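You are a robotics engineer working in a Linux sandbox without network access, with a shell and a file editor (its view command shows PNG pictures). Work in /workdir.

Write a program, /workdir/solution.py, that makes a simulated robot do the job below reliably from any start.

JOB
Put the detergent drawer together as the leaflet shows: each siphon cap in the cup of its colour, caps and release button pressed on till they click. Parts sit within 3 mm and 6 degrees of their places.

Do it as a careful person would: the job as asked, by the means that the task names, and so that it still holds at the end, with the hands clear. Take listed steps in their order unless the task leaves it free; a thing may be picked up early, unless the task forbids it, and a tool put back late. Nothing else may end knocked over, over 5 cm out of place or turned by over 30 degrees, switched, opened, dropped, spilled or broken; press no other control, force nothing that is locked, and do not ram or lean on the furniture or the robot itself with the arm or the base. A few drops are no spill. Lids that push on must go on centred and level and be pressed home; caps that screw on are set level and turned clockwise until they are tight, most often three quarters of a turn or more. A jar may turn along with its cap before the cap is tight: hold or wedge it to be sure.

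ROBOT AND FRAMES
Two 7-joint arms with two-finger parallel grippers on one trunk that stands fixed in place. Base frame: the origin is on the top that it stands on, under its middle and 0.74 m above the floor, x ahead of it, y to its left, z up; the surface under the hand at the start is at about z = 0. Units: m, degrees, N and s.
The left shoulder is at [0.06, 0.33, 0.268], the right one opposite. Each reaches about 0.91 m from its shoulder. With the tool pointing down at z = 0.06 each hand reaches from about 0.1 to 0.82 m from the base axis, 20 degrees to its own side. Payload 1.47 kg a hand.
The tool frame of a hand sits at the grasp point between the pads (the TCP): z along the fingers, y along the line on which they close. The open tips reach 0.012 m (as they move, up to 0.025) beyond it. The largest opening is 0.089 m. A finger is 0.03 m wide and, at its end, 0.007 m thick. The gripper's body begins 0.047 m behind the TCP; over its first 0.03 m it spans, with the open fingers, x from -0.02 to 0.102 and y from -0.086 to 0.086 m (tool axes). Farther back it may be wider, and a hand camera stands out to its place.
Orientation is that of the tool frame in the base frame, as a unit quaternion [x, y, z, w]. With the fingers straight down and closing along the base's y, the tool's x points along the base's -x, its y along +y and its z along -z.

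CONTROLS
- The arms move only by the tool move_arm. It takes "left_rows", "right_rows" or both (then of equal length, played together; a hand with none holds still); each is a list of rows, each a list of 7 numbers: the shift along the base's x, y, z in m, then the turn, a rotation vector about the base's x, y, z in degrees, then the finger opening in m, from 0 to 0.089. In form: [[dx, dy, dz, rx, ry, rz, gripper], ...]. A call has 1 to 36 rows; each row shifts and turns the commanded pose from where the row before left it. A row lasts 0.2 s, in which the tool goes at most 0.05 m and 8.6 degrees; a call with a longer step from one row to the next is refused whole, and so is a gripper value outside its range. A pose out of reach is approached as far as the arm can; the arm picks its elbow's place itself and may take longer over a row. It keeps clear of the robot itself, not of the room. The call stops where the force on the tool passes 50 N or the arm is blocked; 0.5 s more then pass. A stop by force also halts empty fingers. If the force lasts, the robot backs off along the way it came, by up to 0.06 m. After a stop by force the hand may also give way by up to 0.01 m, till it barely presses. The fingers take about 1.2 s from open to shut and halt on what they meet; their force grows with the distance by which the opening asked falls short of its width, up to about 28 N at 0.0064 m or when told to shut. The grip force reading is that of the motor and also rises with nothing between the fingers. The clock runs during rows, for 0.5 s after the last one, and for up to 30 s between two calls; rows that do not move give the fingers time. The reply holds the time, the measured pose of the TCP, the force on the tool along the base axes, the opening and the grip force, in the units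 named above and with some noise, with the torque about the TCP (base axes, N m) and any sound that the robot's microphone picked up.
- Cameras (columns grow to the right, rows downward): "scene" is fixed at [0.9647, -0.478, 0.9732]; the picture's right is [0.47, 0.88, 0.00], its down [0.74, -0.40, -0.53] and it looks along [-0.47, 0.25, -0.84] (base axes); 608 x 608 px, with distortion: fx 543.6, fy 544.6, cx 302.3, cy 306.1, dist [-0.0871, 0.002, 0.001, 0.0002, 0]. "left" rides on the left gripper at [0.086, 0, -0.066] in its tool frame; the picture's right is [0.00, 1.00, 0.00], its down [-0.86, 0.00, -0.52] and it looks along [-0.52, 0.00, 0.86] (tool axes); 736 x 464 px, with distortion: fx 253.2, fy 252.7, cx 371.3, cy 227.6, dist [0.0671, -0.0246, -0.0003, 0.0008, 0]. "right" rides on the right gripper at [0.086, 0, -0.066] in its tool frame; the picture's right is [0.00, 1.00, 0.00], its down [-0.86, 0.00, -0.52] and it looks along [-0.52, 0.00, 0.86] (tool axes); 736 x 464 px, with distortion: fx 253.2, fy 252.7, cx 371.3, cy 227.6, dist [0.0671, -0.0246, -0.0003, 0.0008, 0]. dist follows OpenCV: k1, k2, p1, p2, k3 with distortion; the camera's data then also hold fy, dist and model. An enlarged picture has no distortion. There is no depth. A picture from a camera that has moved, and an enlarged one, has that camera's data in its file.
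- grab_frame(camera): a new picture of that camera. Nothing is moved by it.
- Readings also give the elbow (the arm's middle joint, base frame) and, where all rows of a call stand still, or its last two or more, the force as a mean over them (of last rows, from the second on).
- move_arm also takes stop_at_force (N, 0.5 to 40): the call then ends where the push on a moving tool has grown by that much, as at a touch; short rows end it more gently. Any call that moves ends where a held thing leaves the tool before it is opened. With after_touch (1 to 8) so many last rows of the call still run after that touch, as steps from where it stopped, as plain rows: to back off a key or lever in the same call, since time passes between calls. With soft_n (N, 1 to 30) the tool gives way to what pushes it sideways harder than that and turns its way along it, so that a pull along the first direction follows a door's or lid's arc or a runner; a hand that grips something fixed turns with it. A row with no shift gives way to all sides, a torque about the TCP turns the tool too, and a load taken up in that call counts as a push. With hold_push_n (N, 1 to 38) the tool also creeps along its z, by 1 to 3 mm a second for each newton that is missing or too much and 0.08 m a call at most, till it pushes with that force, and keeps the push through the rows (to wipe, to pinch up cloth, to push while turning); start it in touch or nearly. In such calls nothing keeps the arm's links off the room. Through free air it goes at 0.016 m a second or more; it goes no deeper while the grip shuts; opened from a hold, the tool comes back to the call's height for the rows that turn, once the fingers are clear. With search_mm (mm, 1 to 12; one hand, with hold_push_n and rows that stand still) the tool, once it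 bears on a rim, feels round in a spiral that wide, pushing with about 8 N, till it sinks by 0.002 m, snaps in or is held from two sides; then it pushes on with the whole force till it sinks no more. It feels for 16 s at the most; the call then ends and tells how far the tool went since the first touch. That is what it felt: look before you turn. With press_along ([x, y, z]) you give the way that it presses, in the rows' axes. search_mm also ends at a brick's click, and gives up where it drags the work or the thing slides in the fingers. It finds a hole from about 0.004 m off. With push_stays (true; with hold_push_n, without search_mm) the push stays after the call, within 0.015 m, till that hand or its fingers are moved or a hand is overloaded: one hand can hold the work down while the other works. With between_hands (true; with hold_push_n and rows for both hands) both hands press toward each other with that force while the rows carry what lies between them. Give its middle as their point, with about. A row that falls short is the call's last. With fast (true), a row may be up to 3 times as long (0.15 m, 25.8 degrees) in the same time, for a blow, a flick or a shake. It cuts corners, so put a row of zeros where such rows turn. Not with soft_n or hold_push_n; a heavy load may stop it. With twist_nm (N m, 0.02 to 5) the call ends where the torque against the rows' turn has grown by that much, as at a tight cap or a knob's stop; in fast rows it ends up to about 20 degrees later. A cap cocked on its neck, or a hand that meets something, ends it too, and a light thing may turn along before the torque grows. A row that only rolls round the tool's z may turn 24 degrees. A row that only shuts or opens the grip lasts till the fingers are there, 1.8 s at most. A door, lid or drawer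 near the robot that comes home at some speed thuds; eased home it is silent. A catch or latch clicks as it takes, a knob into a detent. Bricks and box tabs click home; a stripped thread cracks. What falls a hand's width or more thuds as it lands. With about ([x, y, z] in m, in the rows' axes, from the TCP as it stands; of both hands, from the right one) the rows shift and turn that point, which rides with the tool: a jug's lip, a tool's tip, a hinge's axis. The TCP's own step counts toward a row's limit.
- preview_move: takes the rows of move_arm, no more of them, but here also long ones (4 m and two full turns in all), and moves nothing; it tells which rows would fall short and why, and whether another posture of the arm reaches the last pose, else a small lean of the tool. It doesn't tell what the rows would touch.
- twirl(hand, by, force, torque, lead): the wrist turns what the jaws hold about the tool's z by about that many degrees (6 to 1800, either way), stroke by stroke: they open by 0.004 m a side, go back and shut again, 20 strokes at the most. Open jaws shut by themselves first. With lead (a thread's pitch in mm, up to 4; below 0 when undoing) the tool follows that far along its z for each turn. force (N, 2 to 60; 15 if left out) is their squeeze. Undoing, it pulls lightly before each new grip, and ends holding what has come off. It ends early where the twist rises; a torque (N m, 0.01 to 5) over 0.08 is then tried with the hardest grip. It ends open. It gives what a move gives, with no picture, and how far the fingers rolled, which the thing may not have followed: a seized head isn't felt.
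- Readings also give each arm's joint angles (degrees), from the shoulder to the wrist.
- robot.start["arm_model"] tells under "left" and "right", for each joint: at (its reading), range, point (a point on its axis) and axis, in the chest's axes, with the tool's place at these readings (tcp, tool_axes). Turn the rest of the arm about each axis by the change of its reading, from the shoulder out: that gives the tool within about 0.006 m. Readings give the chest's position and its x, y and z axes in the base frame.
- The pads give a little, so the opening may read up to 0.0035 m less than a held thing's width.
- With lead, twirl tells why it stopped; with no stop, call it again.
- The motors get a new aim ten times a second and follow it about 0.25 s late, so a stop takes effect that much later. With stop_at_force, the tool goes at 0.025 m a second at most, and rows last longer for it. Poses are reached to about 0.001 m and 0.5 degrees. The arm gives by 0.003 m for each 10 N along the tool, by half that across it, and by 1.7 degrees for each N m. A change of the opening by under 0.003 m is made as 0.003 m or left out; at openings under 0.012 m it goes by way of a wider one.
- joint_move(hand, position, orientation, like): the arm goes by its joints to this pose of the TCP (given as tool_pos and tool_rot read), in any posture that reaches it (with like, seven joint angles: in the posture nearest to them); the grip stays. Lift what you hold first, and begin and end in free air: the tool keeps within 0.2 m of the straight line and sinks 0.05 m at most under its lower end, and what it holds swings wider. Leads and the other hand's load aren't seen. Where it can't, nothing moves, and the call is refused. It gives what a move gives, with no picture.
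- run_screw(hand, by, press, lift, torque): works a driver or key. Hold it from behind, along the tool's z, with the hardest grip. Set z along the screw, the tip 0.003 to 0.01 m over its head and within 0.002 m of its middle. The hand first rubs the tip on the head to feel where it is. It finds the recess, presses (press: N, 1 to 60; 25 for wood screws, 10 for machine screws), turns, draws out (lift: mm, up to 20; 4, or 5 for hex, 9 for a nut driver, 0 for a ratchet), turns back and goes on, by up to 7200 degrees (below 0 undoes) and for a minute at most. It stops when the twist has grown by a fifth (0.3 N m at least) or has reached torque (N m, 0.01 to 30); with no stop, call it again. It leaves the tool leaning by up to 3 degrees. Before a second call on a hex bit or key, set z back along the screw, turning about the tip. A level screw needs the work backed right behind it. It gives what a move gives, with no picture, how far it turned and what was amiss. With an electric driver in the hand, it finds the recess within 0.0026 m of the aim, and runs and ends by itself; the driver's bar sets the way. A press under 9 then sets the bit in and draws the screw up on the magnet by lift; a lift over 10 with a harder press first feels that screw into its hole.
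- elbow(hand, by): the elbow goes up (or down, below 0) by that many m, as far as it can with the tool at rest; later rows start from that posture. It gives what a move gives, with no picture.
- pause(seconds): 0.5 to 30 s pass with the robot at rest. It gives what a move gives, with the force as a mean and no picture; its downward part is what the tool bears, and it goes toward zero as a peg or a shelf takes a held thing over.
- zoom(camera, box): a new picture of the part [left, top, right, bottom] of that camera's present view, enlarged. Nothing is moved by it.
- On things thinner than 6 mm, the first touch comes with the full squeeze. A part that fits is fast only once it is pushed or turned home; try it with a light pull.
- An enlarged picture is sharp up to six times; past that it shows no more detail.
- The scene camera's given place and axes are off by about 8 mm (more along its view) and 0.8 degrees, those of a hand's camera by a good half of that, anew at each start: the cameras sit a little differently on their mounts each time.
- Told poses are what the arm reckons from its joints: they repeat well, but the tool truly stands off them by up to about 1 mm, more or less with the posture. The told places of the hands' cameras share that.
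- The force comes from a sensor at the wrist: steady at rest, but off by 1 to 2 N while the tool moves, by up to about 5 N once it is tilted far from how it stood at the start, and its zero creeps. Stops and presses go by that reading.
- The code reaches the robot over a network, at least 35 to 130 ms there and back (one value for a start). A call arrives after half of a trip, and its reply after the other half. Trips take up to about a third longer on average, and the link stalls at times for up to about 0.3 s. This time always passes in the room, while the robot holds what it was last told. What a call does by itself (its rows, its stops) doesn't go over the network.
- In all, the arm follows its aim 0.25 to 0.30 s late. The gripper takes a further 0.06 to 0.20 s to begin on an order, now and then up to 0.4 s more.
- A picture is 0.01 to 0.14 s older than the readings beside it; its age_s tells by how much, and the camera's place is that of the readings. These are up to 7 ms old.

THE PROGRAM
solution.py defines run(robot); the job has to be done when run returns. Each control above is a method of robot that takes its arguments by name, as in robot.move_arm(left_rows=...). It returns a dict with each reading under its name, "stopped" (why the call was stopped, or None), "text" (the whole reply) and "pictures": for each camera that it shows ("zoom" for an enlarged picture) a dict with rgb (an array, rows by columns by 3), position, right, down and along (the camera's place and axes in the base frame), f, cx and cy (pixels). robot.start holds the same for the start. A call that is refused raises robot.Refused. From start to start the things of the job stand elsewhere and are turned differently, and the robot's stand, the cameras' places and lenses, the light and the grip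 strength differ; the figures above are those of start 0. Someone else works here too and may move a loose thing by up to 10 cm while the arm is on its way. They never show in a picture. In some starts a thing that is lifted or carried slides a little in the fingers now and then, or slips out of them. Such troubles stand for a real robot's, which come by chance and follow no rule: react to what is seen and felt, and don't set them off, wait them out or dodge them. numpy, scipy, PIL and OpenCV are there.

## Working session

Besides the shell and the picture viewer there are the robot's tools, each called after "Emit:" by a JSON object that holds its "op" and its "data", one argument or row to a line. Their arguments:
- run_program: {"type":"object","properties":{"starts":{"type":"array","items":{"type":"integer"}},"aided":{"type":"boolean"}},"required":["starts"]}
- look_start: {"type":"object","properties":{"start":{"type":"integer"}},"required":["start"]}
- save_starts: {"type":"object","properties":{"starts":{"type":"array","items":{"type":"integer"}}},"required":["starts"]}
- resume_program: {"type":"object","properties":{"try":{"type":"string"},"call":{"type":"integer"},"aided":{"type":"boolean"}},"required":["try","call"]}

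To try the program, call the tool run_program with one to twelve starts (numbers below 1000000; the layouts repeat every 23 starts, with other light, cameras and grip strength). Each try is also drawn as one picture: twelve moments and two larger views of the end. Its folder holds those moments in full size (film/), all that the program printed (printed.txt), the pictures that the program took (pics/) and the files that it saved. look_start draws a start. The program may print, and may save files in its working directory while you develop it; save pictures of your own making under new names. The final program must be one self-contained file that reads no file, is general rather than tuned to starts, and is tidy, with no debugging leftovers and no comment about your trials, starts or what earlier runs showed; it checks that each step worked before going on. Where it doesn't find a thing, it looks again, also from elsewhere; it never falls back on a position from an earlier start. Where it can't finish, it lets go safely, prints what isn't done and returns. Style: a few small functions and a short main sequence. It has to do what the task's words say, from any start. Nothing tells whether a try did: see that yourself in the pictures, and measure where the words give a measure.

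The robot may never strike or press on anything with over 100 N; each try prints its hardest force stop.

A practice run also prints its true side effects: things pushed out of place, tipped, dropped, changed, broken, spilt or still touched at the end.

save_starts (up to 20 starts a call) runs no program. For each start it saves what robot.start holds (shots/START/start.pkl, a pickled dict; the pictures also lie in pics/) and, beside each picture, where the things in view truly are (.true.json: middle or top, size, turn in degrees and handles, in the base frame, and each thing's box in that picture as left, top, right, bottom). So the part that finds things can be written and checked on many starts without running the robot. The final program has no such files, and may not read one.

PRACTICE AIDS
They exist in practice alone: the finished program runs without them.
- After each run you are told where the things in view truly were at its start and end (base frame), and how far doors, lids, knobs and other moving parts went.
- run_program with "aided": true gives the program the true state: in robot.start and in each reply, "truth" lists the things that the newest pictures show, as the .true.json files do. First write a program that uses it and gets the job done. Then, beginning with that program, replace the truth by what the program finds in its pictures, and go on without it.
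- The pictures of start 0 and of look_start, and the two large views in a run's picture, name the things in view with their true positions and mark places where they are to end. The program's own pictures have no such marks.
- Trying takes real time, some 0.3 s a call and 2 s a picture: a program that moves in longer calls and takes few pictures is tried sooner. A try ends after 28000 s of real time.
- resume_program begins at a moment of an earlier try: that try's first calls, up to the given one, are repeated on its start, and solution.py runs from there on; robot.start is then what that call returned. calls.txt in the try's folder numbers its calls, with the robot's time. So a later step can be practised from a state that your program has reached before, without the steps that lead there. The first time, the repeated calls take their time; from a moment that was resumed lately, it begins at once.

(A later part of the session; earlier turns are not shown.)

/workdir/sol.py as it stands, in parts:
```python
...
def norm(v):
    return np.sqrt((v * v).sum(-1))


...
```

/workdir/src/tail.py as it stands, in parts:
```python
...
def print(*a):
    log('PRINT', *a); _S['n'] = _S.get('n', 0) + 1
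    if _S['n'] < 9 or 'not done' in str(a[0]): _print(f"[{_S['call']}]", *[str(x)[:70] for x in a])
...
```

```bash
cd /workdir; W=150 tmp/lg 041_start260 360 497 | grep -v "fit drawer" | cut -c1-150 | head -120
```

```text
[360 529 1768] joint_move l dq0.3 q[-20 23 0 103 0 54 -16] -> p [587.3 521.8 134.3] F [-0.4 0.1 0.1] w88.9 g0.0 
[360 529 1768] LOOK front
[360 529 1768] IDENTIFY ['front'] [523.2 517.4 29.]
[361 529 1771] rec front q0.78 e286 c[523. 518.3 28.4] yaw93.5 z[0.0, 0.0, 1.0] ERR[-0. 0.3 -0.6] yaw94.0 tilt0
[361 529 1771] fit front q0.77 e273 c[522.8 518.3 28.2] yaw93.5 z[0.0, 0.0, 1.0] d[-0.4 0.9 -0.8] r[-0.1 0.1 0.] ERR[-0.2 0.3 -0.8] yaw94.0 tilt0
[361 529 1771] fit front q0.77 e280 c[523. 518.3 28.5] yaw93.5 z[0.0, 0.0, 1.0] d[-0.2 0.9 -0.6] r[-0.1 0.1 0.] ERR[-0. 0.3 -0.5] yaw94.0 tilt0
[363 532 1776] mv l n5 d[-0.9 0.7 -44.] r[-0.2 0. 0.2] o20.0 -> p [585.9 522.3 90.2] F [0.1 0.2 0.3] w19.5 g0.1 
[364 532 1777] fit front q0.88 e355 c[521.7 518. 27.5] yaw93.5 z[0.01, 0.0, 1.0] d[-1.2 -0.2 -0.9] r[-0.1 0.3 -0.] ERR[-1.3 0. -1.5] yaw94.0 tilt0
[364 532 1777] fit front q0.81 e286 c[522.5 518.1 28.1] yaw93.5 z[0.0, 0.0, 1.0] d[-0.4 -0.2 -0.3] r[-0.1 0.1 -0.] ERR[-0.5 0.1 -0.9] yaw94.0 tilt0
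[365 534 1781] mv l n6 d[-0.4 0.5 -24.] r[-0.2 0.7 0.1] o20.0 saf=5 -> p [584.8 522.2 65.9] F [-0.1 0.1 0.3] w19.5 g0.1 
[366 535 1785] mv l n1 d[0. 0. 0.] o0.0 -> p [584.9 522.7 65.5] F [-0.1 -0.1 0.3] w11.7 g27.4 
[367 537 1792] mv l n7 d[0. 0. 92.8] o0.0 -> p [584.5 522.9 159.2] F [0. -0.2 -0.2] w11.7 g28.4 
[368 537 1793] fit front q0.82 e159 c[520.8 518.6 120.8] yaw93.3 z[0.03, -0.01, 1.0] d[0.4 1.1 -0.3] r[1.1 0.9 -0.5] ERR[-2.2 0.6 -2.2] yaw94.0 tilt0
[368 537 1793] fit front q0.87 e195 c[519.5 518.4 119.4] yaw93.1 z[0.05, -0.01, 1.0] d[-0.9 0.9 2.2] r[1.3 2. -0.7] ERR[-3.5 0.4 -3.6] yaw94.0 tilt0
[368 537 1793] fit front q0.85 e175 c[515.8 518.1 117.3] yaw92.9 z[0.07, -0.02, 1.0] d[-4.6 0.6 -3.9] r[1.7 3. -0.8] ERR[-7.2 0.1 -5.7] yaw94.0 tilt0
[368 537 1794] fit front q0.89 e203 c[517.2 518.2 116.6] yaw92.9 z[0.09, -0.02, 1.0] d[-3.2 0.7 -4.5] r[1.7 4.1 -0.9] ERR[-5.8 0.2 -6.4] yaw94.0 tilt0
[368 537 1794] grasp w 12.0 cost 3.6 onward 9.6 lean 1.0
[368 537 1794] INSERT front
[369 540 1801] joint_move l dq1.6 q[-3 6 -6 115 40 29 26] -> p [668.7 392.3 282.] F [-0.4 0.2 -0.5] w11.7 g27.9 
[370 540 1802] joint_move REFUSED it found no way there; nothing moved [16. -10. -14. 129. 80. -0. 68.]
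[371 541 1806] joint_move l dq6.4 q[0 -2 -3 122 61 14 46] -> p [660. 380.2 334.2] F [0.1 -0.1 -0.7] w11.7 g27.5 
[372 541 1807] joint_move REFUSED it found no way there; nothing moved [18. -15. -12. 134. 94. -10. 82.]
[373 542 1811] joint_move l dq0.8 q[8 -9 -7 128 78 2 63] -> p [627.8 388.1 350.1] F [0. 0.1 -0.5] w11.7 g27.7 
[374 542 1812] joint_move REFUSED it found no way there; nothing moved [31. -25. -18. 143. 119. -29. 108.]
[375 542 1812] joint_move REFUSED it found no way there; nothing moved [19. -17. -13. 136. 99. -13. 85.]
[376 544 1816] joint_move l dq4.5 q[9 -13 -6 132 93 -5 70] -> p [596.5 396.7 345.1] F [0.5 0.1 -0.5] w11.7 g28.1 
[377 544 1817] joint_move REFUSED it found no way there; nothing moved [31. -27. -18. 145. 127. -32. 111.]
[378 545 1821] joint_move l dq0.9 q[20 -20 -11 139 109 -18 92] -> p [524.8 402.6 308.3] F [-0.1 0. -0.7] w11.7 g27.9 
[379 547 1827] joint_move l dq2.0 q[34 -30 -19 148 136 -38 120] -> p [381.9 374.3 219.7] F [-0.5 0. -0.5] w11.7 g28.0 
[380 548 1832] joint_move l dq4.1 q[49 -40 -27 158 163 -59 149] -> p [195.5 311.8 168.1] F [0.1 -0.2 -0.8] w11.7 g27.8 
[380 548 1832] LINE_UP front [0. 0. 50.]
[382 548 1838] fit front q0.91 e188 c[172.6 370.4 124.9] yaw21.2 z[-0.01, -0.0, 1.0] d[0.1 -0.3 -0.1] r[0.3 -0.2 -0.3] ERR[0.6 2.4 -4.1] yaw22.0 tilt3
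[382 548 1838] fit front q0.89 e189 c[172.4 370.9 124.2] yaw21.2 z[-0.01, -0.01, 1.0] d[-0.2 0.2 3.3] r[0.8 -0.1 -0.3] ERR[0.4 2.9 -4.8] yaw22.0 tilt3
[382 548 1838] fit front q0.92 e204 c[172.5 370.6 124.7] yaw21.2 z[-0.01, -0.01, 1.0] d[-0. -0.1 -0.3] r[0.4 -0.1 -0.3] ERR[0.5 2.6 -4.3] yaw22.0 tilt
[382 548 1838] fit front q0.87 e125 c[173.5 368.3 127.3] yaw21.6 z[-0.02, 0.06, 1.0] d[0.9 -2.4 2.3] r[-3.3 -0.7 0.1] ERR[1.5 0.3 -1.7] yaw22.0 tilt3
[383 551 1842] mv l n3 d[3.7 0.5 -45.4] r[-0.2 0.3 0.2] o0.0 -> p [199.3 313.3 122.1] F [0. -0.1 -0.6] w11.7 g27.9 
[385 551 1848] fit front q0.90 e182 c[175.8 371.6 79.1] yaw21.2 z[-0.01, -0.0, 1.0] d[-0. 0. -0.] ERR[0.8 2.6 -3.9] yaw22.0 tilt3
[385 551 1848] fit front q0.88 e154 c[175.8 371.6 79.1] yaw21.3 z[-0.0, -0.0, 1.0] d[-0.1 0. 3.9] r[-0.1 0.2 0.1] ERR[0.8 2.6 -3.9] yaw22.0 tilt3
[385 551 1848] fit front q0.90 e182 c[175.7 371.9 78.8] yaw21.2 z[-0.01, -0.01, 1.0] d[-0.1 0.3 -0.4] r[0.3 0.1 -0.] ERR[0.7 2.9 -4.2] yaw22.0 tilt3
[385 551 1848] fit front q0.90 e161 c[176.1 370.8 80.2] yaw21.4 z[-0.0, 0.01, 1.0] d[0.3 -0.7 1.1] r[-0.9 0.2 0.2] ERR[1.1 1.8 -2.8] yaw22.0 tilt3
[386 552 1851] mv l n1 d[0.5 -0.9 0.7] r[-0.3 0.3 0.3] o0.0 -> p [200.4 312.1 123.2] F [-0.3 -0.1 -0.5] w11.7 g28.2 
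[386 552 1851] LOWER
[387 555 1861] mv l n20 d[0. 0. -23.5] o0.0 saf=2.5 -> p [200.4 311.6 112.6] F [-0.4 0.1 0.7] w11.7 g27.7 stopped in row 12 (left hand): force by as m
[388 558 1874] mv l n12 d[0. 0. 0.] o0.0 hold_push_n=2.5 press_along=[0, 0, -1] -> p [200.5 311.3 112.6] F [-0.2 -0.5 1.] w11.7 g27.9 
[389 559 1877] mv l n1 d[0. 0. 1.5] o0.0 -> p [200.5 311.7 113.3] F [-0.4 0. -0.7] w11.7 g28.1 
[390 560 1881] mv l n31 d[0. 0. -37.1] o0.0 saf=2.5 -> p [200.6 311.8 112.8] F [-0.1 0. 0.1] w11.7 g27.9 stopped in row 2 (left hand): force by as muc
[391 563 1895] mv l n12 d[0. 0. 0.] o0.0 hold_push_n=2.5 press_along=[0, 0, -1] -> p [200.5 311.7 112.2] F [0.9 -0.2 2.3] w11.7 g28.4 
[392 564 1899] mv l n1 d[0. 0. 1.5] o0.0 -> p [200. 311.7 113.] F [-0.2 0.1 0.] w11.7 g27.7 
[393 565 1904] mv l n31 d[0. 0. -36.8] o0.0 saf=2.5 -> p [200.3 312. 112.6] F [-0.3 -0.4 0.6] w11.7 g28.1 stopped in row 3 (left hand): force by as mu
[394 568 1919] mv l n12 d[0. 0. 0.] o0.0 hold_push_n=2.5 press_along=[0, 0, -1] -> p [200.4 311.1 111.9] F [-0.5 -0.9 2.7] w11.7 g27.9 
[395 569 1922] mv l n1 d[0. 0. 1.5] o0.0 -> p [200.3 311.4 112.5] F [-0.1 -0.1 -0.7] w11.7 g27.7 
[396 570 1927] mv l n31 d[0. 0. -36.3] o0.0 saf=2.5 -> p [200.4 311.4 112.2] F [0.2 -0.1 0.8] w11.7 g27.5 stopped in row 3 (left hand): force by as mu
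[397 570 1929] fit front q0.91 e184 c[176. 369.4 69.4] yaw21.6 z[0.0, -0.0, 1.0] d[0.1 0. -0.] r[0. -0.1 -0.] ERR[1. 2.4 -3.6] yaw23.0 tilt3
[397 570 1929] fit front q0.90 e195 c[175.9 369.7 69.] yaw21.6 z[0.0, -0.01, 1.0] d[-0. 0.3 3.6] r[0.3 -0.1 -0.1] ERR[0.9 2.7 -4.] yaw23.0 tilt3
[397 570 1929] fit front q0.85 e167 c[175.9 369.5 68.9] yaw21.7 z[-0.0, 0.01, 1.0] d[0. 0.1 -0.5] r[-0.9 -0.6 0.] ERR[0.9 2.5 -4.1] yaw23.0 tilt3
[397 570 1929] fit front q0.82 e139 c[178.2 365.6 75.5] yaw21.8 z[0.0, 0.05, 1.0] d[2.3 -3.8 6.1] r[-2.7 -0.2 0.2] ERR[3.2 -1.4 2.5] yaw23.0 tilt3
[397 570 1929] DRAW_OUT
[398 572 1934] mv l n5 d[0. 0. 30.] o0.0 -> p [200.3 312.5 142.4] F [-0.2 0. -0.7] w11.7 g28.5 
[399 572 1936] LINE_UP front [0.8 -1.8 50.]
[401 572 1941] fit front q0.92 e192 c[175.9 370. 99.4] yaw21.6 z[0.0, 0.0, 1.0] d[-0. -0. -0.1] ERR[0.9 2. -3.6] yaw23.0 tilt3
[401 572 1941] fit front q0.91 e193 c[175.6 370.6 98.5] yaw21.5 z[0.01, -0.01, 1.0] d[-0.3 0.6 3.1] r[0.7 0.1 -0.] ERR[0.6 2.6 -4.5] yaw23.0 tilt3
[401 572 1941] fit front q0.86 e175 c[175.5 370.6 98.2] yaw21.6 z[-0.0, 0.01, 1.0] d[-0.4 0.6 -1.3] r[-0.5 -0.5 0.] ERR[0.5 2.6 -4.8] yaw23.0 tilt3
[401 572 1941] fit front q0.85 e133 c[176.4 368.6 100.7] yaw21.9 z[-0.01, 0.05, 1.0] d[0.5 -1.4 1.3] r[-2.6 -0.5 0.3] ERR[1.4 0.6 -2.3] yaw23.0 tilt3
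[402 574 1944] mv l n2 d[0.8 -1.4 -19.5] r[0. -0.3 -0.1] o0.0 -> p [201.2 310.2 122.8] F [0. -0.1 -0.5] w11.7 g27.9 
[404 574 1948] fit front q0.91 e185 c[176.7 368.2 79.6] yaw21.6 z[0.0, -0.0, 1.0] d[-0. -0. -0.1] r[0.1 0. -0.] ERR[0.7 2.2 -4.4] yaw23.0 tilt3
[404 574 1948] fit front q0.89 e187 c[176.4 368.8 78.8] yaw21.5 z[0.01, -0.01, 1.0] d[-0.3 0.6 3.] r[0.8 0.1 -0.1] ERR[0.4 2.8 -5.2] yaw23.0 tilt3
[404 574 1948] fit front q0.92 e170 c[176.6 368.2 79.6] yaw21.7 z[0.01, 0.0, 1.0] d[-0. -0. -0.1] r[0.1 0.1 0.] ERR[0.6 2.2 -4.4] yaw23.0 tilt3
[404 574 1948] fit front q0.90 e190 c[176.5 368.5 79.2] yaw21.6 z[0.01, -0.01, 1.0] d[-0.2 0.3 -0.5] r[0.4 0.1 -0.] ERR[0.5 2.5 -4.8] yaw23.0 tilt3
[405 576 1951] mv l n1 d[-0.2 0.5 0.3] r[-0.1 -0.3 -0.] o0.0 -> p [200.6 310.7 122.8] F [-0.5 0.1 -0.5] w11.7 g28.0 
[405 576 1951] LOWER
[406 579 1961] mv l n20 d[0. 0. -23.5] o0.0 saf=2.5 -> p [200.6 311.4 112.2] F [-0.1 -0.2 0.4] w11.7 g28.2 stopped in row 11 (left hand): force by as 
[407 582 1972] mv l n12 d[0. 0. 0.] o0.0 hold_push_n=2.5 press_along=[0, 0, -1] -> p [200.9 311.7 112.] F [0.2 -1.1 2.9] w11.7 g28.3 
[408 582 1975] mv l n1 d[0. 0. 1.5] o0.0 -> p [200.4 310.6 113.] F [-0.4 -0.1 -0.1] w11.7 g28.0 
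[409 584 1978] mv l n31 d[0. 0. -37.2] o0.0 saf=2.5 -> p [200.5 310.7 112.6] F [-0.1 -0.4 0.3] w11.7 g28.2 stopped in row 2 (left hand): force by as m
[410 587 1988] mv l n12 d[0. 0. 0.] o0.0 hold_push_n=2.5 press_along=[0, 0, -1] -> p [200.3 311.5 112.5] F [-0.4 -0.1 0.7] w11.7 g28.0 
[411 587 1991] mv l n1 d[0. 0. 1.5] o0.0 -> p [200.2 311.4 113.2] F [-0.5 0. -0.3] w11.7 g27.9 
[412 588 1995] mv l n32 d[0. 0. -37.4] o0.0 saf=2.5 -> p [200.4 311.4 112.7] F [-0.5 -0.1 0.1] w11.7 g27.9 stopped in row 3 (left hand): force by as m
[413 592 2006] mv l n12 d[0. 0. 0.] o0.0 hold_push_n=2.5 press_along=[0, 0, -1] -> p [200.8 311.1 111.8] F [0.3 -0.6 2.9] w11.7 g28.3 
[414 592 2009] mv l n1 d[0. 0. 1.5] o0.0 -> p [200.7 311.3 112.5] F [-0.4 -0.3 -0.2] w11.7 g28.4 
[415 594 2011] mv l n31 d[0. 0. -36.7] o0.0 saf=2.5 -> p [200.8 311.3 112.7] F [-0.3 -0.1 -0.5] w11.7 g28.0 stopped in row 2 (left hand): force by as 
[416 594 2013] fit front q0.90 e161 c[176.8 369. 69.4] yaw21.5 z[-0.0, -0.0, 1.0] d[0.2 -0.2 0.1] r[0.3 0. 0.] ERR[0.8 2. -3.6] yaw22.0 tilt3
[416 594 2013] fit front q0.87 e149 c[176.8 369. 69.4] yaw21.6 z[0.0, -0.0, 1.0] d[0.2 -0.2 4.1] r[0.3 0.1 0.1] ERR[0.8 2. -3.6] yaw22.0 tilt3
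[416 594 2013] fit front q0.90 e187 c[177.1 368.6 70.] yaw21.5 z[-0.0, 0.0, 1.0] d[0.5 -0.6 0.7] r[-0.1 -0.2 -0.] ERR[1.1 1.6 -3.] yaw22.0 tilt3
[416 594 2013] fit front q0.90 e195 c[177.1 368.5 70.3] yaw21.5 z[-0.0, 0.01, 1.0] d[0.5 -0.8 1.] r[-0.3 -0.1 0.] ERR[1.1 1.5 -2.7] yaw22.0 tilt3
[416 594 2013] DRAW_OUT
[417 596 2018] mv l n6 d[0. 0. 30.] o0.0 -> p [200.2 311.3 142.4] F [-0.5 -0.4 -0.5] w11.7 g27.9 
[418 596 2020] LINE_UP front [-0.8 1.8 50.]
[420 596 2025] fit front q0.87 e176 c[176.7 369.5 98.8] yaw21.4 z[-0.0, -0.0, 1.0] d[0. -0. -0.] r[0.1 -0.1 -0.1] ERR[0.7 2.5 -4.2] yaw22.0 tilt3
[420 596 2025] fit front q0.87 e179 c[176.5 369.8 98.3] yaw21.4 z[-0.0, -0.01, 1.0] d[-0.1 0.3 3.5] r[0.4 -0.1 -0.1] ERR[0.5 2.8 -4.7] yaw22.0 tilt3
[420 596 2025] fit front q0.89 e179 c[176.6 369.6 98.7] yaw21.4 z[-0.0, -0.01, 1.0] d[-0. 0.1 -0.2] r[0.2 -0.2 -0.1] ERR[0.6 2.6 -4.3] yaw22.0 tilt3
[420 596 2026] fit front q0.87 e174 c[176.6 369.7 98.5] yaw21.4 z[-0.0, -0.01, 1.0] d[-0.1 0.2 -0.4] r[0.3 -0.2 -0.1] ERR[0.6 2.7 -4.5] yaw22.0 tilt3
[421 598 2029] mv l n2 d[-0.5 3.9 -19.] r[-0.3 0.1 0.2] o0.0 -> p [199.8 315.4 123.4] F [0. -0.1 0.] w11.7 g27.6 
[423 598 2034] fit front q0.91 e172 c[176.1 373. 79.9] yaw21.5 z[-0.0, -0.0, 1.0] d[-0. -0.1 0.] r[-0.1 0.1 0.] ERR[1.1 3. -4.1] yaw22.0 tilt3
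[423 598 2034] fit front q0.89 e162 c[176. 373.1 79.7] yaw21.5 z[0.0, -0.0, 1.0] d[-0.1 0.1 3.8] r[0. 0.3 0.1] ERR[1. 3.1 -4.3] yaw22.0 tilt3
[423 598 2034] fit front q0.91 e170 c[176.4 372.4 80.8] yaw21.6 z[-0.0, 0.01, 1.0] d[0.3 -0.7 0.9] r[-0.8 0.1 0.1] ERR[1.4 2.4 -3.2] yaw22.0 tilt3
[423 598 2034] fit front q0.91 e185 c[176.1 373.1 79.7] yaw21.4 z[-0.0, -0.01, 1.0] d[-0.1 0.1 -0.2] r[0.1 0.1 -0.] ERR[1.1 3.1 -4.3] yaw22.0 tilt3
[424 600 2036] mv l n1 d[-0.1 0.1 -0.4] r[-0.1 -0. 0.1] o0.0 -> p [199.8 315.1 122.9] F [-0.1 -0.2 -0.2] w11.7 g28.9 
[424 600 2036] LOWER
[425 602 2042] mv l n20 d[0. 0. -23.5] o0.0 saf=2.5 -> p [200. 314.9 113.4] F [-0.1 -0.1 -0.4] w11.7 g28.3 stopped in row 10 (left hand): force by as 
[426 605 2052] mv l n12 d[0. 0. 0.] o0.0 hold_push_n=2.5 press_along=[0, 0, -1] -> p [200.2 314.7 112.2] F [-0.8 -0.8 2.7] w11.7 g27.9 
[427 606 2054] mv l n1 d[0. 0. 1.5] o0.0 -> p [200.2 314.9 113.] F [-0.2 0. -0.1] w11.7 g27.5 
[428 607 2058] mv l n31 d[0. 0. -37.1] o0.0 saf=2.5 -> p [200.3 315. 112.7] F [0.2 -0.4 0.8] w11.7 g28.0 stopped in row 3 (left hand): force by as muc
[429 610 2067] mv l n12 d[0. 0. 0.] o0.0 hold_push_n=2.5 press_along=[0, 0, -1] -> p [200.7 315.2 112.3] F [-0.3 -0.7 2.9] w11.7 g28.1 
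[430 611 2069] mv l n1 d[0. 0. 1.5] o0.0 -> p [200.4 315.2 112.9] F [-0.1 0. -0.8] w11.7 g27.7 
[431 612 2073] mv l n31 d[0. 0. -37.] o0.0 saf=2.5 -> p [200.4 315.3 112.4] F [-0.1 -0.2 0.8] w11.7 g27.4 stopped in row 3 (left hand): force by as mu
[432 615 2084] mv l n12 d[0. 0. 0.] o0.0 hold_push_n=2.5 press_along=[0, 0, -1] -> p [199.9 314.8 112.] F [-0.2 -1. 1.4] w11.7 g28.5 
[433 616 2087] mv l n1 d[0. 0. 1.5] o0.0 -> p [199.6 315. 112.4] F [-0.2 -0.2 -0.3] w11.7 g28.2 
[434 617 2090] mv l n31 d[0. 0. -36.5] o0.0 saf=2.5 -> p [199.7 314.9 111.9] F [-0.2 0. -0.2] w11.7 g27.8 stopped in row 2 (left hand): force by as mu
[435 617 2091] fit front q0.86 e162 c[175.6 372.8 68.2] yaw21.7 z[-0.01, 0.01, 1.0] d[-0.2 0.6 -0.] r[-0.5 -0.6 -0.1] ERR[0.6 2.8 -4.8] yaw23.0 tilt3
[435 617 2091] fit front q0.87 e141 c[175.8 372.3 69.] yaw21.8 z[-0.01, 0.02, 1.0] d[0. 0. 4.7] r[-1.4 -0.6 0.1] ERR[0.8 2.3 -4.] yaw23.0 tilt3
[435 617 2091] fit front q0.85 e161 c[175.5 373.2 68.2] yaw21.6 z[-0.0, -0.01, 1.0] d[-0.3 0.9 -0.] r[0.8 -0.1 -0.2] ERR[0.5 3.2 -4.8] yaw23.0 tilt3
[435 617 2091] fit front q0.84 e162 c[175.5 373. 68.] yaw21.7 z[-0.01, 0.01, 1.0] d[-0.3 0.7 -0.3] r[-0.6 -0.7 -0.1] ERR[0.5 3. -5.] yaw23.0 tilt3
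[435 617 2091] DRAW_OUT
[436 619 2096] mv l n6 d[0. 0. 30.] o0.0 -> p [199.9 315. 142.4] F [0.1 -0.2 -0.6] w11.7 g28.2 
[437 619 2097] -> False 70.2 [1.5 3.1 69.1]
[437 619 2097] SET_DOWN
[438 622 2103] mv l n2 d[0. 0. 27.1] o0.0 -> p [199.9 315.2 169.5] F [0. 0. -0.2] w11.7 g27.2 
[439 624 2108] joint_move l dq0.4 q[36 -15 -35 139 121 -17 81] -> p [501. 432.6 218.9] F [0.1 -0.8 -0.3] w11.7 g27.7 
[440 624 2108] joint_move REFUSED it found no way there; nothing moved [32. 8. -46. 120. 76. 23. 21.]
[441 624 2109] joint_move REFUSED it found no way there; nothing moved [34. -4. -40. 130. 99. 3. 51.]
```

```bash
cd /workdir; cp sol.py solution.py; cp sol.py sol_clean_042.py; grep -n "truth\|open(\|pickle\|/workdir" solution.py; python3 -m pyflakes solution.py 2>&1 | head; sed -n 1,40p solution.py
```

```text
python3.13: No module named pyflakes
"""Puts the detergent drawer together as its leaflet shows. Lengths are in mm, angles in degrees.

Each part is found by fitting a model of its edges to the hand camera's pictures. A grasp is planned that suits
both where the part lies and where it belongs, with a set-down between if need be. The part is lined up in the
hand against the drawer, lowered by feel, and checked by sight.
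"""
import contextlib
import itertools
import time
from collections import namedtuple

import cv2
import numpy as np
from scipy.optimize import least_squares
from scipy.spatial import ConvexHull
from scipy.spatial.transform import Rotation

# ---------------------------------------------------------------- geometry

X, Y, Z = np.eye(3)
CORNERS = np.array(list(itertools.product((-1, 1), repeat=3)))
inv = np.linalg.inv
chance = np.random.default_rng(0)


class Setback(Exception):
    """A step did not work."""


class NoWay(Setback):
    """The arm finds no way to a posture."""


class OutOfReach(Setback):
    """The working arm does not reach a part where it lies."""


def persist(step, tries=3):
    """Does a step again after a setback, till the tries are used up."""
    for _ in range(tries - 1):
```

Emit:
{"op": "run_program", "data": {
  "starts": [300,301,302,303,304,305,306,307,308,309,310,311]
}}

```text
start 300: the program ran to its end; ended at 592 s after 399 calls; force stops 0; side effects: none; picture: runs/042_start300/film.png
truly, at the start (base frame, m): detergent drawer middle [0.332, 0.354, 0.023], turned 135.0 degrees; drawer divider middle [0.25, 0.097, 0.036], turned -133.0 degrees; liquid flap middle [0.218, 0.127, 0.035], turned -43.0 degrees; softener cup middle [0.276, -0.012, 0.016], turned 54.0 degrees; bleach cup middle [0.407, 0.178, 0.016], turned -135.0 degrees; cup cover middle [0.467, 0.538, 0.009], turned 42.0 degrees; drawer front middle [0.539, 0.44, 0.029], turned -46.0 degrees; blue siphon cap middle [0.292, 0.221, 0.008], turned 167.0 degrees; release button middle [0.438, 0.234, 0.009], turned -33.0 degrees; slotted block middle [0.234, 0.112, 0.01], turned -133.0 degrees; leaflet middle [0.633, 0.183, 0.133], turned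 -132.0 degrees
truly, at the end (base frame, m): detergent drawer middle [0.333, 0.354, 0.023], turned 134.0 degrees; drawer divider middle [0.331, 0.356, 0.032], turned -46.0 degrees; liquid flap middle [0.323, 0.405, 0.031], turned -45.0 degrees; softener cup middle [0.343, 0.301, 0.02], turned 134.0 degrees; bleach cup middle [0.293, 0.353, 0.02], turned 135.0 degrees; cup cover middle [0.322, 0.322, 0.045], turned 134.0 degrees; drawer front middle [0.411, 0.275, 0.03], turned 134.0 degrees; blue siphon cap middle [0.36, 0.284, 0.03], turned -49.0 degrees; green siphon cap middle [0.283, 0.362, 0.03], turned 58.0 degrees; release button middle [0.255, 0.389, 0.039], turned 10.0 degrees; slotted block middle [0.233, 0.113, 0.01], turned -134.0 degrees; leaflet middle [0.633, 0.183, 0.133], turned -132.0 degrees

start 301: the program ran to its end; ended at 607 s after 407 calls; force stops 0; side effects: none; picture: runs/042_start301/film.png
truly, at the start (base frame, m): detergent drawer middle [0.333, -0.172, 0.023], turned -54.0 degrees; drawer divider middle [0.435, -0.386, 0.036], turned -50.0 degrees; liquid flap middle [0.401, -0.414, 0.035], turned 40.0 degrees; softener cup middle [0.351, -0.506, 0.016], turned -62.0 degrees; bleach cup middle [0.287, -0.317, 0.016], turned -87.0 degrees; cup cover middle [0.104, -0.187, 0.009], turned 72.0 degrees; drawer front middle [0.185, 0.098, 0.029], turned -90.0 degrees; blue siphon cap middle [0.182, -0.331, 0.008], turned -9.0 degrees; green siphon cap middle [0.491, -0.308, 0.008], turned -89.0 degrees; release button middle [0.184, -0.061, 0.009], turned 72.0 degrees; leaflet middle [0.534, -0.026, 0.133], turned -53.0 degrees; slotted block middle [0.418, -0.4, 0.01], turned -50.0 degrees
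truly, at the end (base frame, m): detergent drawer middle [0.336, -0.17, 0.023], turned -54.0 degrees; drawer divider middle [0.339, -0.172, 0.032], turned -54.0 degrees; liquid flap middle [0.338, -0.222, 0.031], turned 126.0 degrees; softener cup middle [0.334, -0.116, 0.02], turned -54.0 degrees; bleach cup middle [0.376, -0.175, 0.02], turned -54.0 degrees; cup cover middle [0.352, -0.141, 0.045], turned -54.0 degrees; drawer front middle [0.271, -0.081, 0.03], turned -54.0 degrees; blue siphon cap middle [0.32, -0.097, 0.03], turned 39.0 degrees; green siphon cap middle [0.384, -0.185, 0.03], turned -21.0 degrees; release button middle [0.408, -0.215, 0.039], turned -42.0 degrees; leaflet middle [0.534, -0.026, 0.133], turned -53.0 degrees; slotted block middle [0.418, -0.4, 0.01], turned -50.0 degrees
blue cap: it has slipped out of the fingers

start 302: the program ran to its end; ended at 699 s after 442 calls; force stops 0; side effects: none; picture: runs/042_start302/film.png
truly, at the start (base frame, m): detergent drawer middle [0.286, 0.342, 0.023], turned -102.0 degrees; drawer divider middle [0.163, -0.067, 0.036], turned -172.0 degrees; liquid flap middle [0.157, -0.023, 0.035], turned -82.0 degrees; softener cup middle [0.055, 0.177, 0.016], turned 107.0 degrees; bleach cup middle [0.344, 0.12, 0.016], turned -141.0 degrees; cup cover middle [0.389, 0.493, 0.009], turned -47.0 degrees; drawer front middle [0.574, 0.352, 0.029], turned -55.0 degrees; blue siphon cap middle [0.494, 0.383, 0.008], turned -13.0 degrees; green siphon cap middle [0.146, 0.124, 0.008], turned -178.0 degrees; release button middle [0.52, 0.45, 0.009], turned -49.0 degrees; leaflet middle [0.6, 0.158, 0.133], turned -138.0 degrees; slotted block middle [0.16, -0.045,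 0.01], turned -172.0 degrees
truly, at the end (base frame, m): detergent drawer middle [0.291, 0.34, 0.023], turned -101.0 degrees; drawer divider middle [0.29, 0.336, 0.032], turned -101.0 degrees; liquid flap middle [0.253, 0.303, 0.031], turned 79.0 degrees; softener cup middle [0.329, 0.378, 0.02], turned -101.0 degrees; bleach cup middle [0.314, 0.308, 0.02], turned -101.0 degrees; cup cover middle [0.323, 0.35, 0.045], turned -102.0 degrees; drawer front middle [0.313, 0.448, 0.03], turned -102.0 degrees; blue siphon cap middle [0.333, 0.402, 0.03], turned 90.0 degrees; green siphon cap middle [0.311, 0.295, 0.03], turned -91.0 degrees; release button middle [0.305, 0.256, 0.039], turned -64.0 degrees; leaflet middle [0.6, 0.158, 0.133], turned -138.0 degrees; cordless toothbrush middle [-0.45, -0.568, 0.143], turned -135.0 degrees
flap: it has slipped out of the fingers
flap: it has slipped out of the fingers
blue cup: it is not where it was
cover: it has slipped out of the fingers

start 303: the program ran to its end; ended at 669 s after 443 calls; force stops 0; side effects: none; picture: runs/042_start303/film.png
truly, at the start (base frame, m): detergent drawer middle [0.269, -0.5, 0.023], turned -11.0 degrees; drawer divider middle [0.654, -0.412, 0.036], turned -34.0 degrees; liquid flap middle [0.629, -0.449, 0.035], turned 56.0 degrees; softener cup middle [0.441, -0.671, 0.016], turned 180.0 degrees; bleach cup middle [0.56, -0.77, 0.016], turned 77.0 degrees; cup cover middle [0.151, -0.226, 0.009], turned -42.0 degrees; drawer front middle [0.001, -0.135, 0.029], turned -61.0 degrees; blue siphon cap middle [0.403, -0.335, 0.008], turned 76.0 degrees; green siphon cap middle [0.518, -0.373, 0.008], turned -73.0 degrees; release button middle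 [0.202, -0.122, 0.009], turned 136.0 degrees; leaflet middle [0.433, -0.068, 0.133], turned -58.0 degrees
truly, at the end (base frame, m): detergent drawer middle [0.274, -0.502, 0.023], turned -11.0 degrees; drawer divider middle [0.278, -0.502, 0.032], turned -11.0 degrees; liquid flap middle [0.311, -0.539, 0.031], turned -11.0 degrees; softener cup middle [0.237, -0.464, 0.02], turned -11.0 degrees; bleach cup middle [0.307, -0.479, 0.02], turned -11.0 degrees; cup cover middle [0.266, -0.47, 0.045], turned -11.0 degrees; drawer front middle [0.166, -0.48, 0.03], turned -12.0 degrees; blue siphon cap middle [0.213, -0.459, 0.03], turned -59.0 degrees; green siphon cap middle [0.32, -0.481, 0.03], turned -24.0 degrees; release button middle [0.358, -0.487, 0.039], turned -73.0 degrees

start 304: the program ran to its end; ended at 614 s after 401 calls; force stops 0; side effects: none; picture: runs/042_start304/film.png
truly, at the start (base frame, m): detergent drawer middle [0.323, -0.374, 0.023], turned -121.0 degrees; drawer divider middle [0.619, -0.425, 0.036], turned -50.0 degrees; liquid flap middle [0.586, -0.453, 0.035], turned 40.0 degrees; softener cup middle [0.346, -0.627, 0.016], turned -52.0 degrees; bleach cup middle [0.493, -0.605, 0.016], turned -120.0 degrees; cup cover middle [0.357, -0.15, 0.009], turned -59.0 degrees; drawer front middle [0.14, -0.09, 0.029], turned -159.0 degrees; blue siphon cap middle [0.151, -0.23, 0.008], turned 11.0 degrees; green siphon cap middle [0.493, -0.7, 0.008], turned 34.0 degrees; release button middle [0.221, -0.283, 0.009], turned -60.0 degrees; leaflet middle [0.564, -0.071, 0.133], turned -45.0 degrees; slotted block middle [0.603, -0.439, 0.01], turned -50.0 degrees
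truly, at the end (base frame, m): detergent drawer middle [0.327, -0.376, 0.023], turned -121.0 degrees; drawer divider middle [0.326, -0.379, 0.032], turned -121.0 degrees; liquid flap middle [0.279, -0.399, 0.031], turned 60.0 degrees; softener cup middle [0.376, -0.353, 0.02], turned -121.0 degrees; bleach cup middle [0.338, -0.415, 0.02], turned -121.0 degrees; cup cover middle [0.36, -0.379, 0.045], turned -121.0 degrees; drawer front middle [0.383, -0.282, 0.03], turned -121.0 degrees; blue siphon cap middle [0.388, -0.333, 0.03], turned -132.0 degrees; green siphon cap middle [0.332, -0.426, 0.03], turned -19.0 degrees; release button middle [0.313, -0.461, 0.039], turned -170.0 degrees; leaflet middle [0.564, -0.071, 0.133], turned -45.0 degrees; slotted block middle [0.602, -0.439, 0.01], turned -50.0 degrees
blue cup: it has slipped out of the fingers
green cup: it has slipped out of the fingers

start 305: the program ran to its end; ended at 609 s after 422 calls; force stops 0; side effects: none; picture: runs/042_start305/film.png
truly, at the start (base frame, m): detergent drawer middle [0.251, 0.232, 0.023], turned -1.0 degrees; drawer divider middle [0.257, 0.039, 0.036], turned -103.0 degrees; liquid flap middle [0.214, 0.049, 0.035], turned -13.0 degrees; softener cup middle [0.122, -0.026, 0.016], turned 117.0 degrees; bleach cup middle [0.198, -0.189, 0.016], turned 34.0 degrees; cup cover middle [0.229, 0.516, 0.009], turned 99.0 degrees; drawer front middle [0.382, 0.574, 0.029], turned -59.0 degrees; blue siphon cap middle [0.314, 0.374, 0.008], turned 157.0 degrees; green siphon cap middle [0.334, 0.089, 0.008], turned -42.0 degrees; release button middle [0.082, 0.614, 0.009], turned 150.0 degrees; leaflet middle [0.563, 0.284, 0.133], turned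 -77.0 degrees; slotted block middle [0.236, 0.044, 0.01], turned -103.0 degrees
truly, at the end (base frame, m): detergent drawer middle [0.256, 0.232, 0.023], turned 0.0 degrees; drawer divider middle [0.259, 0.232, 0.032], turned 180.0 degrees; liquid flap middle [0.299, 0.203, 0.031], turned 0.0 degrees; softener cup middle [0.211, 0.262, 0.02], turned 0.0 degrees; bleach cup middle [0.283, 0.262, 0.02], turned 0.0 degrees; cup cover middle [0.242, 0.261, 0.045], turned 0.0 degrees; drawer front middle [0.145, 0.233, 0.03], turned 0.0 degrees; blue siphon cap middle [0.187, 0.262, 0.03], turned 31.0 degrees; green siphon cap middle [0.296, 0.262, 0.03], turned 105.0 degrees; release button middle [0.335, 0.263, 0.039], turned -43.0 degrees; slotted block middle [0.235, 0.044, 0.01], turned -103.0 degrees; leaflet middle [0.563, 0.284, 0.133], turned -77.0 degrees

start 306: the program ran to its end; ended at 593 s after 406 calls; force stops 0; side effects: none; picture: runs/042_start306/film.png
truly, at the start (base frame, m): detergent drawer middle [0.274, 0.41, 0.023], turned 22.0 degrees; drawer divider middle [0.249, 0.085, 0.036], turned -107.0 degrees; liquid flap middle [0.207, 0.097, 0.035], turned -17.0 degrees; softener cup middle [0.076, 0.137, 0.016], turned 27.0 degrees; bleach cup middle [0.377, 0.303, 0.016], turned 132.0 degrees; cup cover middle [0.51, 0.346, 0.009], turned 53.0 degrees; drawer front middle [0.523, 0.518, 0.029], turned 94.0 degrees; blue siphon cap middle [0.407, 0.188, 0.008], turned 113.0 degrees; green siphon cap middle [0.191, 0.207, 0.008], turned 101.0 degrees; release button middle [0.43, 0.391, 0.009], turned -149.0 degrees; leaflet middle [0.549, 0.098, 0.133], turned -136.0 degrees; slotted block middle [0.228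, 0.091, 0.01], turned -107.0 degrees
truly, at the end (base frame, m): detergent drawer middle [0.276, 0.411, 0.023], turned 23.0 degrees; drawer divider middle [0.279, 0.412, 0.032], turned 23.0 degrees; liquid flap middle [0.327, 0.4, 0.031], turned 23.0 degrees; softener cup middle [0.224, 0.42, 0.02], turned 23.0 degrees; bleach cup middle [0.29, 0.449, 0.02], turned 23.0 degrees; cup cover middle [0.252, 0.432, 0.045], turned 23.0 degrees; drawer front middle [0.174, 0.368, 0.03], turned 23.0 degrees; blue siphon cap middle [0.202, 0.411, 0.03], turned -33.0 degrees; green siphon cap middle [0.302, 0.454, 0.03], turned 113.0 degrees; release button middle [0.337, 0.47, 0.039], turned 67.0 degrees; slotted block middle [0.227, 0.091, 0.01], turned -107.0 degrees; leaflet middle [0.549, 0.098, 0.133], turned -136.0 degrees

start 307: the program ran to its end; ended at 656 s after 475 calls; force stops 0; side effects: none; picture: runs/042_start307/film.png
truly, at the start (base frame, m): detergent drawer middle [0.225, -0.474, 0.023], turned -53.0 degrees; drawer divider middle [0.492, -0.487, 0.036], turned -53.0 degrees; liquid flap middle [0.457, -0.514, 0.035], turned 37.0 degrees; softener cup middle [0.377, -0.603, 0.016], turned 12.0 degrees; bleach cup middle [0.489, -0.692, 0.016], turned 107.0 degrees; cup cover middle [0.284, -0.274, 0.009], turned -124.0 degrees; drawer front middle [0.151, -0.159, 0.029], turned 118.0 degrees; blue siphon cap middle [0.447, -0.306, 0.008], turned 32.0 degrees; green siphon cap middle [0.404, -0.374, 0.008], turned 111.0 degrees; release button middle [0.375, -0.309, 0.009], turned -155.0 degrees; leaflet middle [0.54, -0.117, 0.133], turned -52.0 degrees; slotted block middle [0.474, -0.501, 0.01], turned -53.0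 degrees
truly, at the end (base frame, m): detergent drawer middle [0.229, -0.478, 0.023], turned -52.0 degrees; drawer divider middle [0.232, -0.481, 0.032], turned -52.0 degrees; liquid flap middle [0.233, -0.53, 0.031], turned -52.0 degrees; softener cup middle [0.226, -0.424, 0.02], turned -52.0 degrees; bleach cup middle [0.27, -0.481, 0.02], turned -52.0 degrees; cup cover middle [0.244, -0.448, 0.045], turned -52.0 degrees; drawer front middle [0.161, -0.391, 0.03], turned -52.0 degrees; blue siphon cap middle [0.211, -0.405, 0.03], turned 81.0 degrees; green siphon cap middle [0.278, -0.492, 0.03], turned 39.0 degrees; release button middle [0.303, -0.521, 0.039], turned -85.0 degrees; slotted block middle [0.474, -0.501, 0.01], turned -53.0 degrees; leaflet middle [0.54, -0.117, 0.133], turned -52.0 degrees

start 308: the program ran to its end; ended at 871 s after 533 calls; force stops 0; side effects: none; picture: runs/042_start308/film.png
truly, at the start (base frame, m): detergent drawer middle [0.332, -0.294, 0.023], turned -43.0 degrees; drawer divider middle [0.637, -0.346, 0.036], turned -45.0 degrees; liquid flap middle [0.606, -0.377, 0.035], turned 45.0 degrees; softener cup middle [0.481, -0.438, 0.016], turned -12.0 degrees; bleach cup middle [0.258, -0.417, 0.016], turned -69.0 degrees; cup cover middle [0.132, -0.193, 0.009], turned -35.0 degrees; drawer front middle [0.155, 0.048, 0.029], turned 53.0 degrees; blue siphon cap middle [0.459, -0.247, 0.008], turned -135.0 degrees; green siphon cap middle [0.342, -0.603, 0.008], turned 89.0 degrees; release button middle [0.201, -0.055, 0.009], turned 42.0 degrees; leaflet middle [0.489, -0.019, 0.133], turned -47.0 degrees; slotted block middle [0.621, -0.361, 0.01], turned -45.0 degrees
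truly, at the end (base frame, m): detergent drawer middle [0.34, -0.291, 0.023], turned -43.0 degrees; drawer divider middle [0.342, -0.293, 0.032], turned -43.0 degrees; liquid flap middle [0.352, -0.342, 0.031], turned 137.0 degrees; softener cup middle [0.328, -0.239, 0.02], turned -43.0 degrees; bleach cup middle [0.38, -0.288, 0.02], turned -43.0 degrees; cup cover middle [0.349, -0.26, 0.045], turned -43.0 degrees; drawer front middle [0.26, -0.216, 0.03], turned -43.0 degrees; blue siphon cap middle [0.31, -0.222, 0.03], turned 1.0 degrees; green siphon cap middle [0.39, -0.297, 0.03], turned -121.0 degrees; release button middle [0.419, -0.323, 0.039], turned -59.0 degrees; leaflet middle [0.489, -0.019, 0.133], turned -47.0 degrees; slotted block middle [0.621, -0.362, 0.01], turned -45.0 degrees
blue cup: it has slipped out of the fingers
cover: it has slipped out of the fingers
cover: the cover is not where it was
cover: stopped in row 12 (right hand): the held thing left the tool; the commanded pose is now the measured one
cover: it has slipped out of the fingers

start 309: the program ran to its end; ended at 681 s after 437 calls; force stops 0; side effects: none; picture: runs/042_start309/film.png
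truly, at the start (base frame, m): detergent drawer middle [0.361, -0.361, 0.023], turned 138.0 degrees; drawer divider middle [0.554, -0.51, 0.036], turned -44.0 degrees; liquid flap middle [0.523, -0.542, 0.035], turned 46.0 degrees; softener cup middle [0.23, -0.446, 0.016], turned -73.0 degrees; bleach cup middle [0.555, -0.668, 0.016], turned -127.0 degrees; cup cover middle [0.188, -0.15, 0.009], turned 48.0 degrees; drawer front middle [0.052, -0.07, 0.029], turned -44.0 degrees; blue siphon cap middle [0.507, -0.39, 0.008], turned 50.0 degrees; green siphon cap middle [0.291, -0.535, 0.008], turned -38.0 degrees; release button middle [0.333, -0.163, 0.009], turned -163.0 degrees; leaflet middle [0.549, -0.142, 0.133], turned -35.0 degrees; slotted block middle [0.538, -0.526, 0.01], turned -44.0 degrees
truly, at the end (base frame, m): detergent drawer middle [0.369, -0.364, 0.023], turned 139.0 degrees; drawer divider middle [0.366, -0.361, 0.032], turned -41.0 degrees; liquid flap middle [0.355, -0.313, 0.031], turned 139.0 degrees; softener cup middle [0.382, -0.415, 0.02], turned 138.0 degrees; bleach cup middle [0.328, -0.367, 0.02], turned 139.0 degrees; cup cover middle [0.36, -0.396, 0.045], turned 138.0 degrees; drawer front middle [0.451, -0.437, 0.03], turned 139.0 degrees; blue siphon cap middle [0.4, -0.431, 0.03], turned -34.0 degrees; green siphon cap middle [0.319, -0.359, 0.03], turned -54.0 degrees; release button middle [0.289, -0.334, 0.039], turned 123.0 degrees; slotted block middle [0.538, -0.526, 0.01], turned -44.0 degrees; leaflet middle [0.549, -0.142, 0.133], turned -35.0 degrees

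start 310: the program ran to its end; ended at 622 s after 418 calls; force stops 0; side effects: none; picture: runs/042_start310/film.png
truly, at the start (base frame, m): detergent drawer middle [0.327, -0.242, 0.023], turned 43.0 degrees; drawer divider middle [0.613, -0.423, 0.036], turned -16.0 degrees; liquid flap middle [0.601, -0.465, 0.035], turned 74.0 degrees; softener cup middle [0.428, -0.376, 0.016], turned -7.0 degrees; bleach cup middle [0.304, -0.566, 0.016], turned 17.0 degrees; cup cover middle [0.075, -0.149, 0.009], turned -138.0 degrees; drawer front middle [0.218, -0.096, 0.029], turned -126.0 degrees; blue siphon cap middle [0.322, -0.094, 0.008], turned 127.0 degrees; green siphon cap middle [0.61, -0.611, 0.008], turned -94.0 degrees; release button middle [0.168, -0.346, 0.009], turned 32.0 degrees; leaflet middle [0.551, -0.07, 0.133], turned -51.0 degrees; slotted block middle [0.607, -0.444, 0.01], turned -16.0 degrees
truly, at the end (base frame, m): detergent drawer middle [0.332, -0.242, 0.023], turned 43.0 degrees; drawer divider middle [0.334, -0.24, 0.032], turned 43.0 degrees; liquid flap middle [0.384, -0.234, 0.031], turned 43.0 degrees; softener cup middle [0.279, -0.25, 0.02], turned 43.0 degrees; bleach cup middle [0.332, -0.202, 0.02], turned 43.0 degrees; cup cover middle [0.301, -0.23, 0.045], turned 42.0 degrees; drawer front middle [0.25, -0.316, 0.03], turned 43.0 degrees; blue siphon cap middle [0.261, -0.266, 0.03], turned 52.0 degrees; green siphon cap middle [0.342, -0.193, 0.03], turned 1.0 degrees; release button middle [0.369, -0.165, 0.039], turned -157.0 degrees; slotted block middle [0.607, -0.444, 0.01], turned -16.0 degrees; leaflet middle [0.551, -0.07, 0.133], turned -51.0 degrees

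start 311: the program ran to its end; ended at 489 s after 339 calls; force stops 0; side effects: none; picture: runs/042_start311/film.png
truly, at the start (base frame, m): detergent drawer middle [0.482, -0.254, 0.023], turned -122.0 degrees; drawer divider middle [0.221, -0.141, 0.036], turned 121.0 degrees; liquid flap middle [0.259, -0.119, 0.035], turned -149.0 degrees; softener cup middle [0.375, 0.015, 0.016], turned -64.0 degrees; bleach cup middle [0.276, -0.301, 0.016], turned -109.0 degrees; cup cover middle [0.522, -0.501, 0.009], turned -107.0 degrees; drawer front middle [0.616, -0.299, 0.029], turned 129.0 degrees; blue siphon cap middle [0.326, -0.231, 0.008], turned -176.0 degrees; green siphon cap middle [0.087, -0.209, 0.008], turned 179.0 degrees; release button middle [0.327, -0.43, 0.009], turned -165.0 degrees; leaflet middle [0.251, -0.557, 0.133], turned 137.0 degrees; slotted block middle [0.24, -0.13, 0.01], turned 121.0 degrees
truly, at the end (base frame, m): detergent drawer middle [0.487, -0.251, 0.023], turned -122.0 degrees; drawer divider middle [0.485, -0.255, 0.032], turned 58.0 degrees; liquid flap middle [0.439, -0.273, 0.031], turned -122.0 degrees; softener cup middle [0.536, -0.229, 0.02], turned -122.0 degrees; bleach cup middle [0.498, -0.29, 0.02], turned -122.0 degrees; cup cover middle [0.52, -0.254, 0.045], turned -122.0 degrees; drawer front middle [0.546, -0.158, 0.03], turned -122.0 degrees; blue siphon cap middle [0.548, -0.209, 0.03], turned 72.0 degrees; green siphon cap middle [0.492, -0.301, 0.03], turned -33.0 degrees; release button middle [0.472, -0.335, 0.039], turned -113.0 degrees; slotted block middle [0.24, -0.13, 0.01], turned 121.0 degrees
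```

```bash
cd /workdir; cat > tmp/ends.py <<'EOF'
import numpy as np,sys
# order: drawer, divider, flap, softener cup, bleach cup, cover, front, blue cap, green cap, button ; x y z yaw
SEAT=[(0,0,32),(40,-29.5,31),(-48,29.5,20),(24,29.5,20),(-18,29.5,45),(-113.4,0,30),(-72,29.5,30),(37,29.5,30),(76,31,39)]
MOD=[180,180,360,360,360,360,0,0,0]
for line in open(sys.argv[1]):
    s,*v=line.split(); v=np.array(v,float).reshape(10,4); a=np.radians(v[0,3]); R=np.array([[np.cos(a),-np.sin(a)],[np.sin(a),np.cos(a)]])
    loc=(v[1:,:2]-v[0,:2])@R-[3.5,0]; d=np.linalg.norm(np.c_[loc,v[1:,2]]-SEAT,axis=1)
    y=[abs((t-v[0,3]+m/2)%m-m/2) if m else 0 for t,m in zip(v[1:,3],MOD)]
    print(s,'worst mm %.1f'%d.max(),'worst deg %.0f'%max(y),d.round(1))
EOF
cat > tmp/e042.txt <<'EOF'
300 333 354 23 134 331 356 32 -46 323 405 31 -45 343 301 20 134 293 353 20 135 322 322 45 134 411 275 30 134 360 284 30 0 283 362 30 0 255 389 39 0
301 336 -170 23 -54 339 -172 32 -54 338 -222 31 126 334 -116 20 -54 376 -175 20 -54 352 -141 45 -54 271 -81 30 -54 320 -97 30 0 384 -185 30 0 408 -215 39 0
302 291 340 23 -101 290 336 32 -101 253 303 31 79 329 378 20 -101 314 308 20 -101 323 350 45 -102 313 448 30 -102 333 402 30 0 311 295 30 0 305 256 39 0
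303 274 -502 23 -11 278 -502 32 -11 311 -539 31 -11 237 -464 20 -11 307 -479 20 -11 266 -470 45 -11 166 -480 30 -12 213 -459 30 0 320 -481 30 0 358 -487 39 0
304 327 -376 23 -121 326 -379 32 -121 279 -399 31 60 376 -353 20 -121 338 -415 20 -121 360 -379 45 -121 383 -282 30 -121 388 -333 30 0 332 -426 30 0 313 -461 39 0
305 256 232 23 0 259 232 32 180 299 203 31 0 211 262 20 0 283 262 20 0 242 261 45 0 145 233 30 0 187 262 30 0 296 262 30 0 335 263 39 0
306 276 411 23 23 279 412 32 23 327 400 31 23 224 420 20 23 290 449 20 23 252 432 45 23 174 368 30 23 202 411 30 0 302 454 30 0 337 470 39 0
307 229 -478 23 -52 232 -481 32 -52 233 -530 31 -52 226 -424 20 -52 270 -481 20 -52 244 -448 45 -52 161 -391 30 -52 211 -405 30 0 278 -492 30 0 303 -521 39 0
308 340 -291 23 -43 342 -293 32 -43 352 -342 31 137 328 -239 20 -43 380 -288 20 -43 349 -260 45 -43 260 -216 30 -43 310 -222 30 0 390 -297 30 0 419 -323 39 0
309 369 -364 23 139 366 -361 32 -41 355 -313 31 139 382 -415 20 138 328 -367 20 139 360 -396 45 138 451 -437 30 139 400 -431 30 0 319 -359 30 0 289 -334 39 0
310 332 -242 23 43 334 -240 32 43 384 -234 31 43 279 -250 20 43 332 -202 20 43 301 -230 45 42 250 -316 30 43 261 -266 30 0 342 -193 30 0 369 -165 39 0
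311 487 -251 23 -122 485 -255 32 58 439 -273 31 -122 536 -229 20 -122 498 -290 20 -122 520 -254 45 -122 546 -158 30 -122 548 -209 30 0 492 -301 30 0 472 -335 39 0
EOF
python3 tmp/ends.py tmp/e042.txt; ls runs/042_start308; head -5 runs/042_start308/calls.txt | cut -c1-250; for d in runs/042_start*; do echo $d $(grep -c snap $d/calls.txt); done
```

```text
300 worst mm 1.7 worst deg 1 [0.7 1.3 0.6 0.4 1.1 1.7 0.7 0.9 0.8]
301 worst mm 1.3 worst deg 0 [1.3 0.6 0.7 0.1 0.7 0.4 0.5 0.5 1.1]
302 worst mm 1.4 worst deg 1 [0.7 0.7 0.6 0.9 1.4 1.  0.4 1.3 1.3]
303 worst mm 1.2 worst deg 1 [0.9 0.3 1.2 0.8 0.7 1.  1.1 0.7 0.3]
304 worst mm 1.0 worst deg 1 [0.8 1.  0.8 0.3 0.3 0.6 0.7 0.6 1. ]
305 worst mm 1.5 worst deg 0 [0.5 0.7 0.7 0.7 0.7 1.5 0.7 0.7 0.5]
306 worst mm 1.0 worst deg 0 [0.4 1.  0.9 0.2 1.  0.8 0.7 0.2 0.6]
307 worst mm 1.4 worst deg 0 [0.9 0.6 1.4 1.  0.8 0.5 1.3 0.9 0.8]
308 worst mm 0.7 worst deg 0 [0.7 0.4 0.4 0.3 0.7 0.4 0.7 0.3 0.5]
309 worst mm 1.5 worst deg 1 [0.8 0.6 1.3 1.5 0.6 1.3 1.4 0.7 1.3]
310 worst mm 1.9 worst deg 1 [0.7 0.1 0.8 0.3 0.4 1.9 1.4 0.5 0.1]
311 worst mm 1.4 worst deg 0 [1.  0.7 0.4 0.6 0.4 0.8 0.6 1.4 0.9]
calls.txt
film
film.png
pics
printed.txt
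solution.py
1 2.5 s move_arm
2 2.5 s zoom
3 2.6 s zoom
4 3.7 s move_arm
5 3.8 s zoom
runs/042_start300 0
runs/042_start301 0
runs/042_start302 0
runs/042_start303 0
runs/042_start304 0
runs/042_start305 0
runs/042_start306 0
runs/042_start307 0
runs/042_start308 0
runs/042_start309 0
runs/042_start310 0
runs/042_start311 0
```

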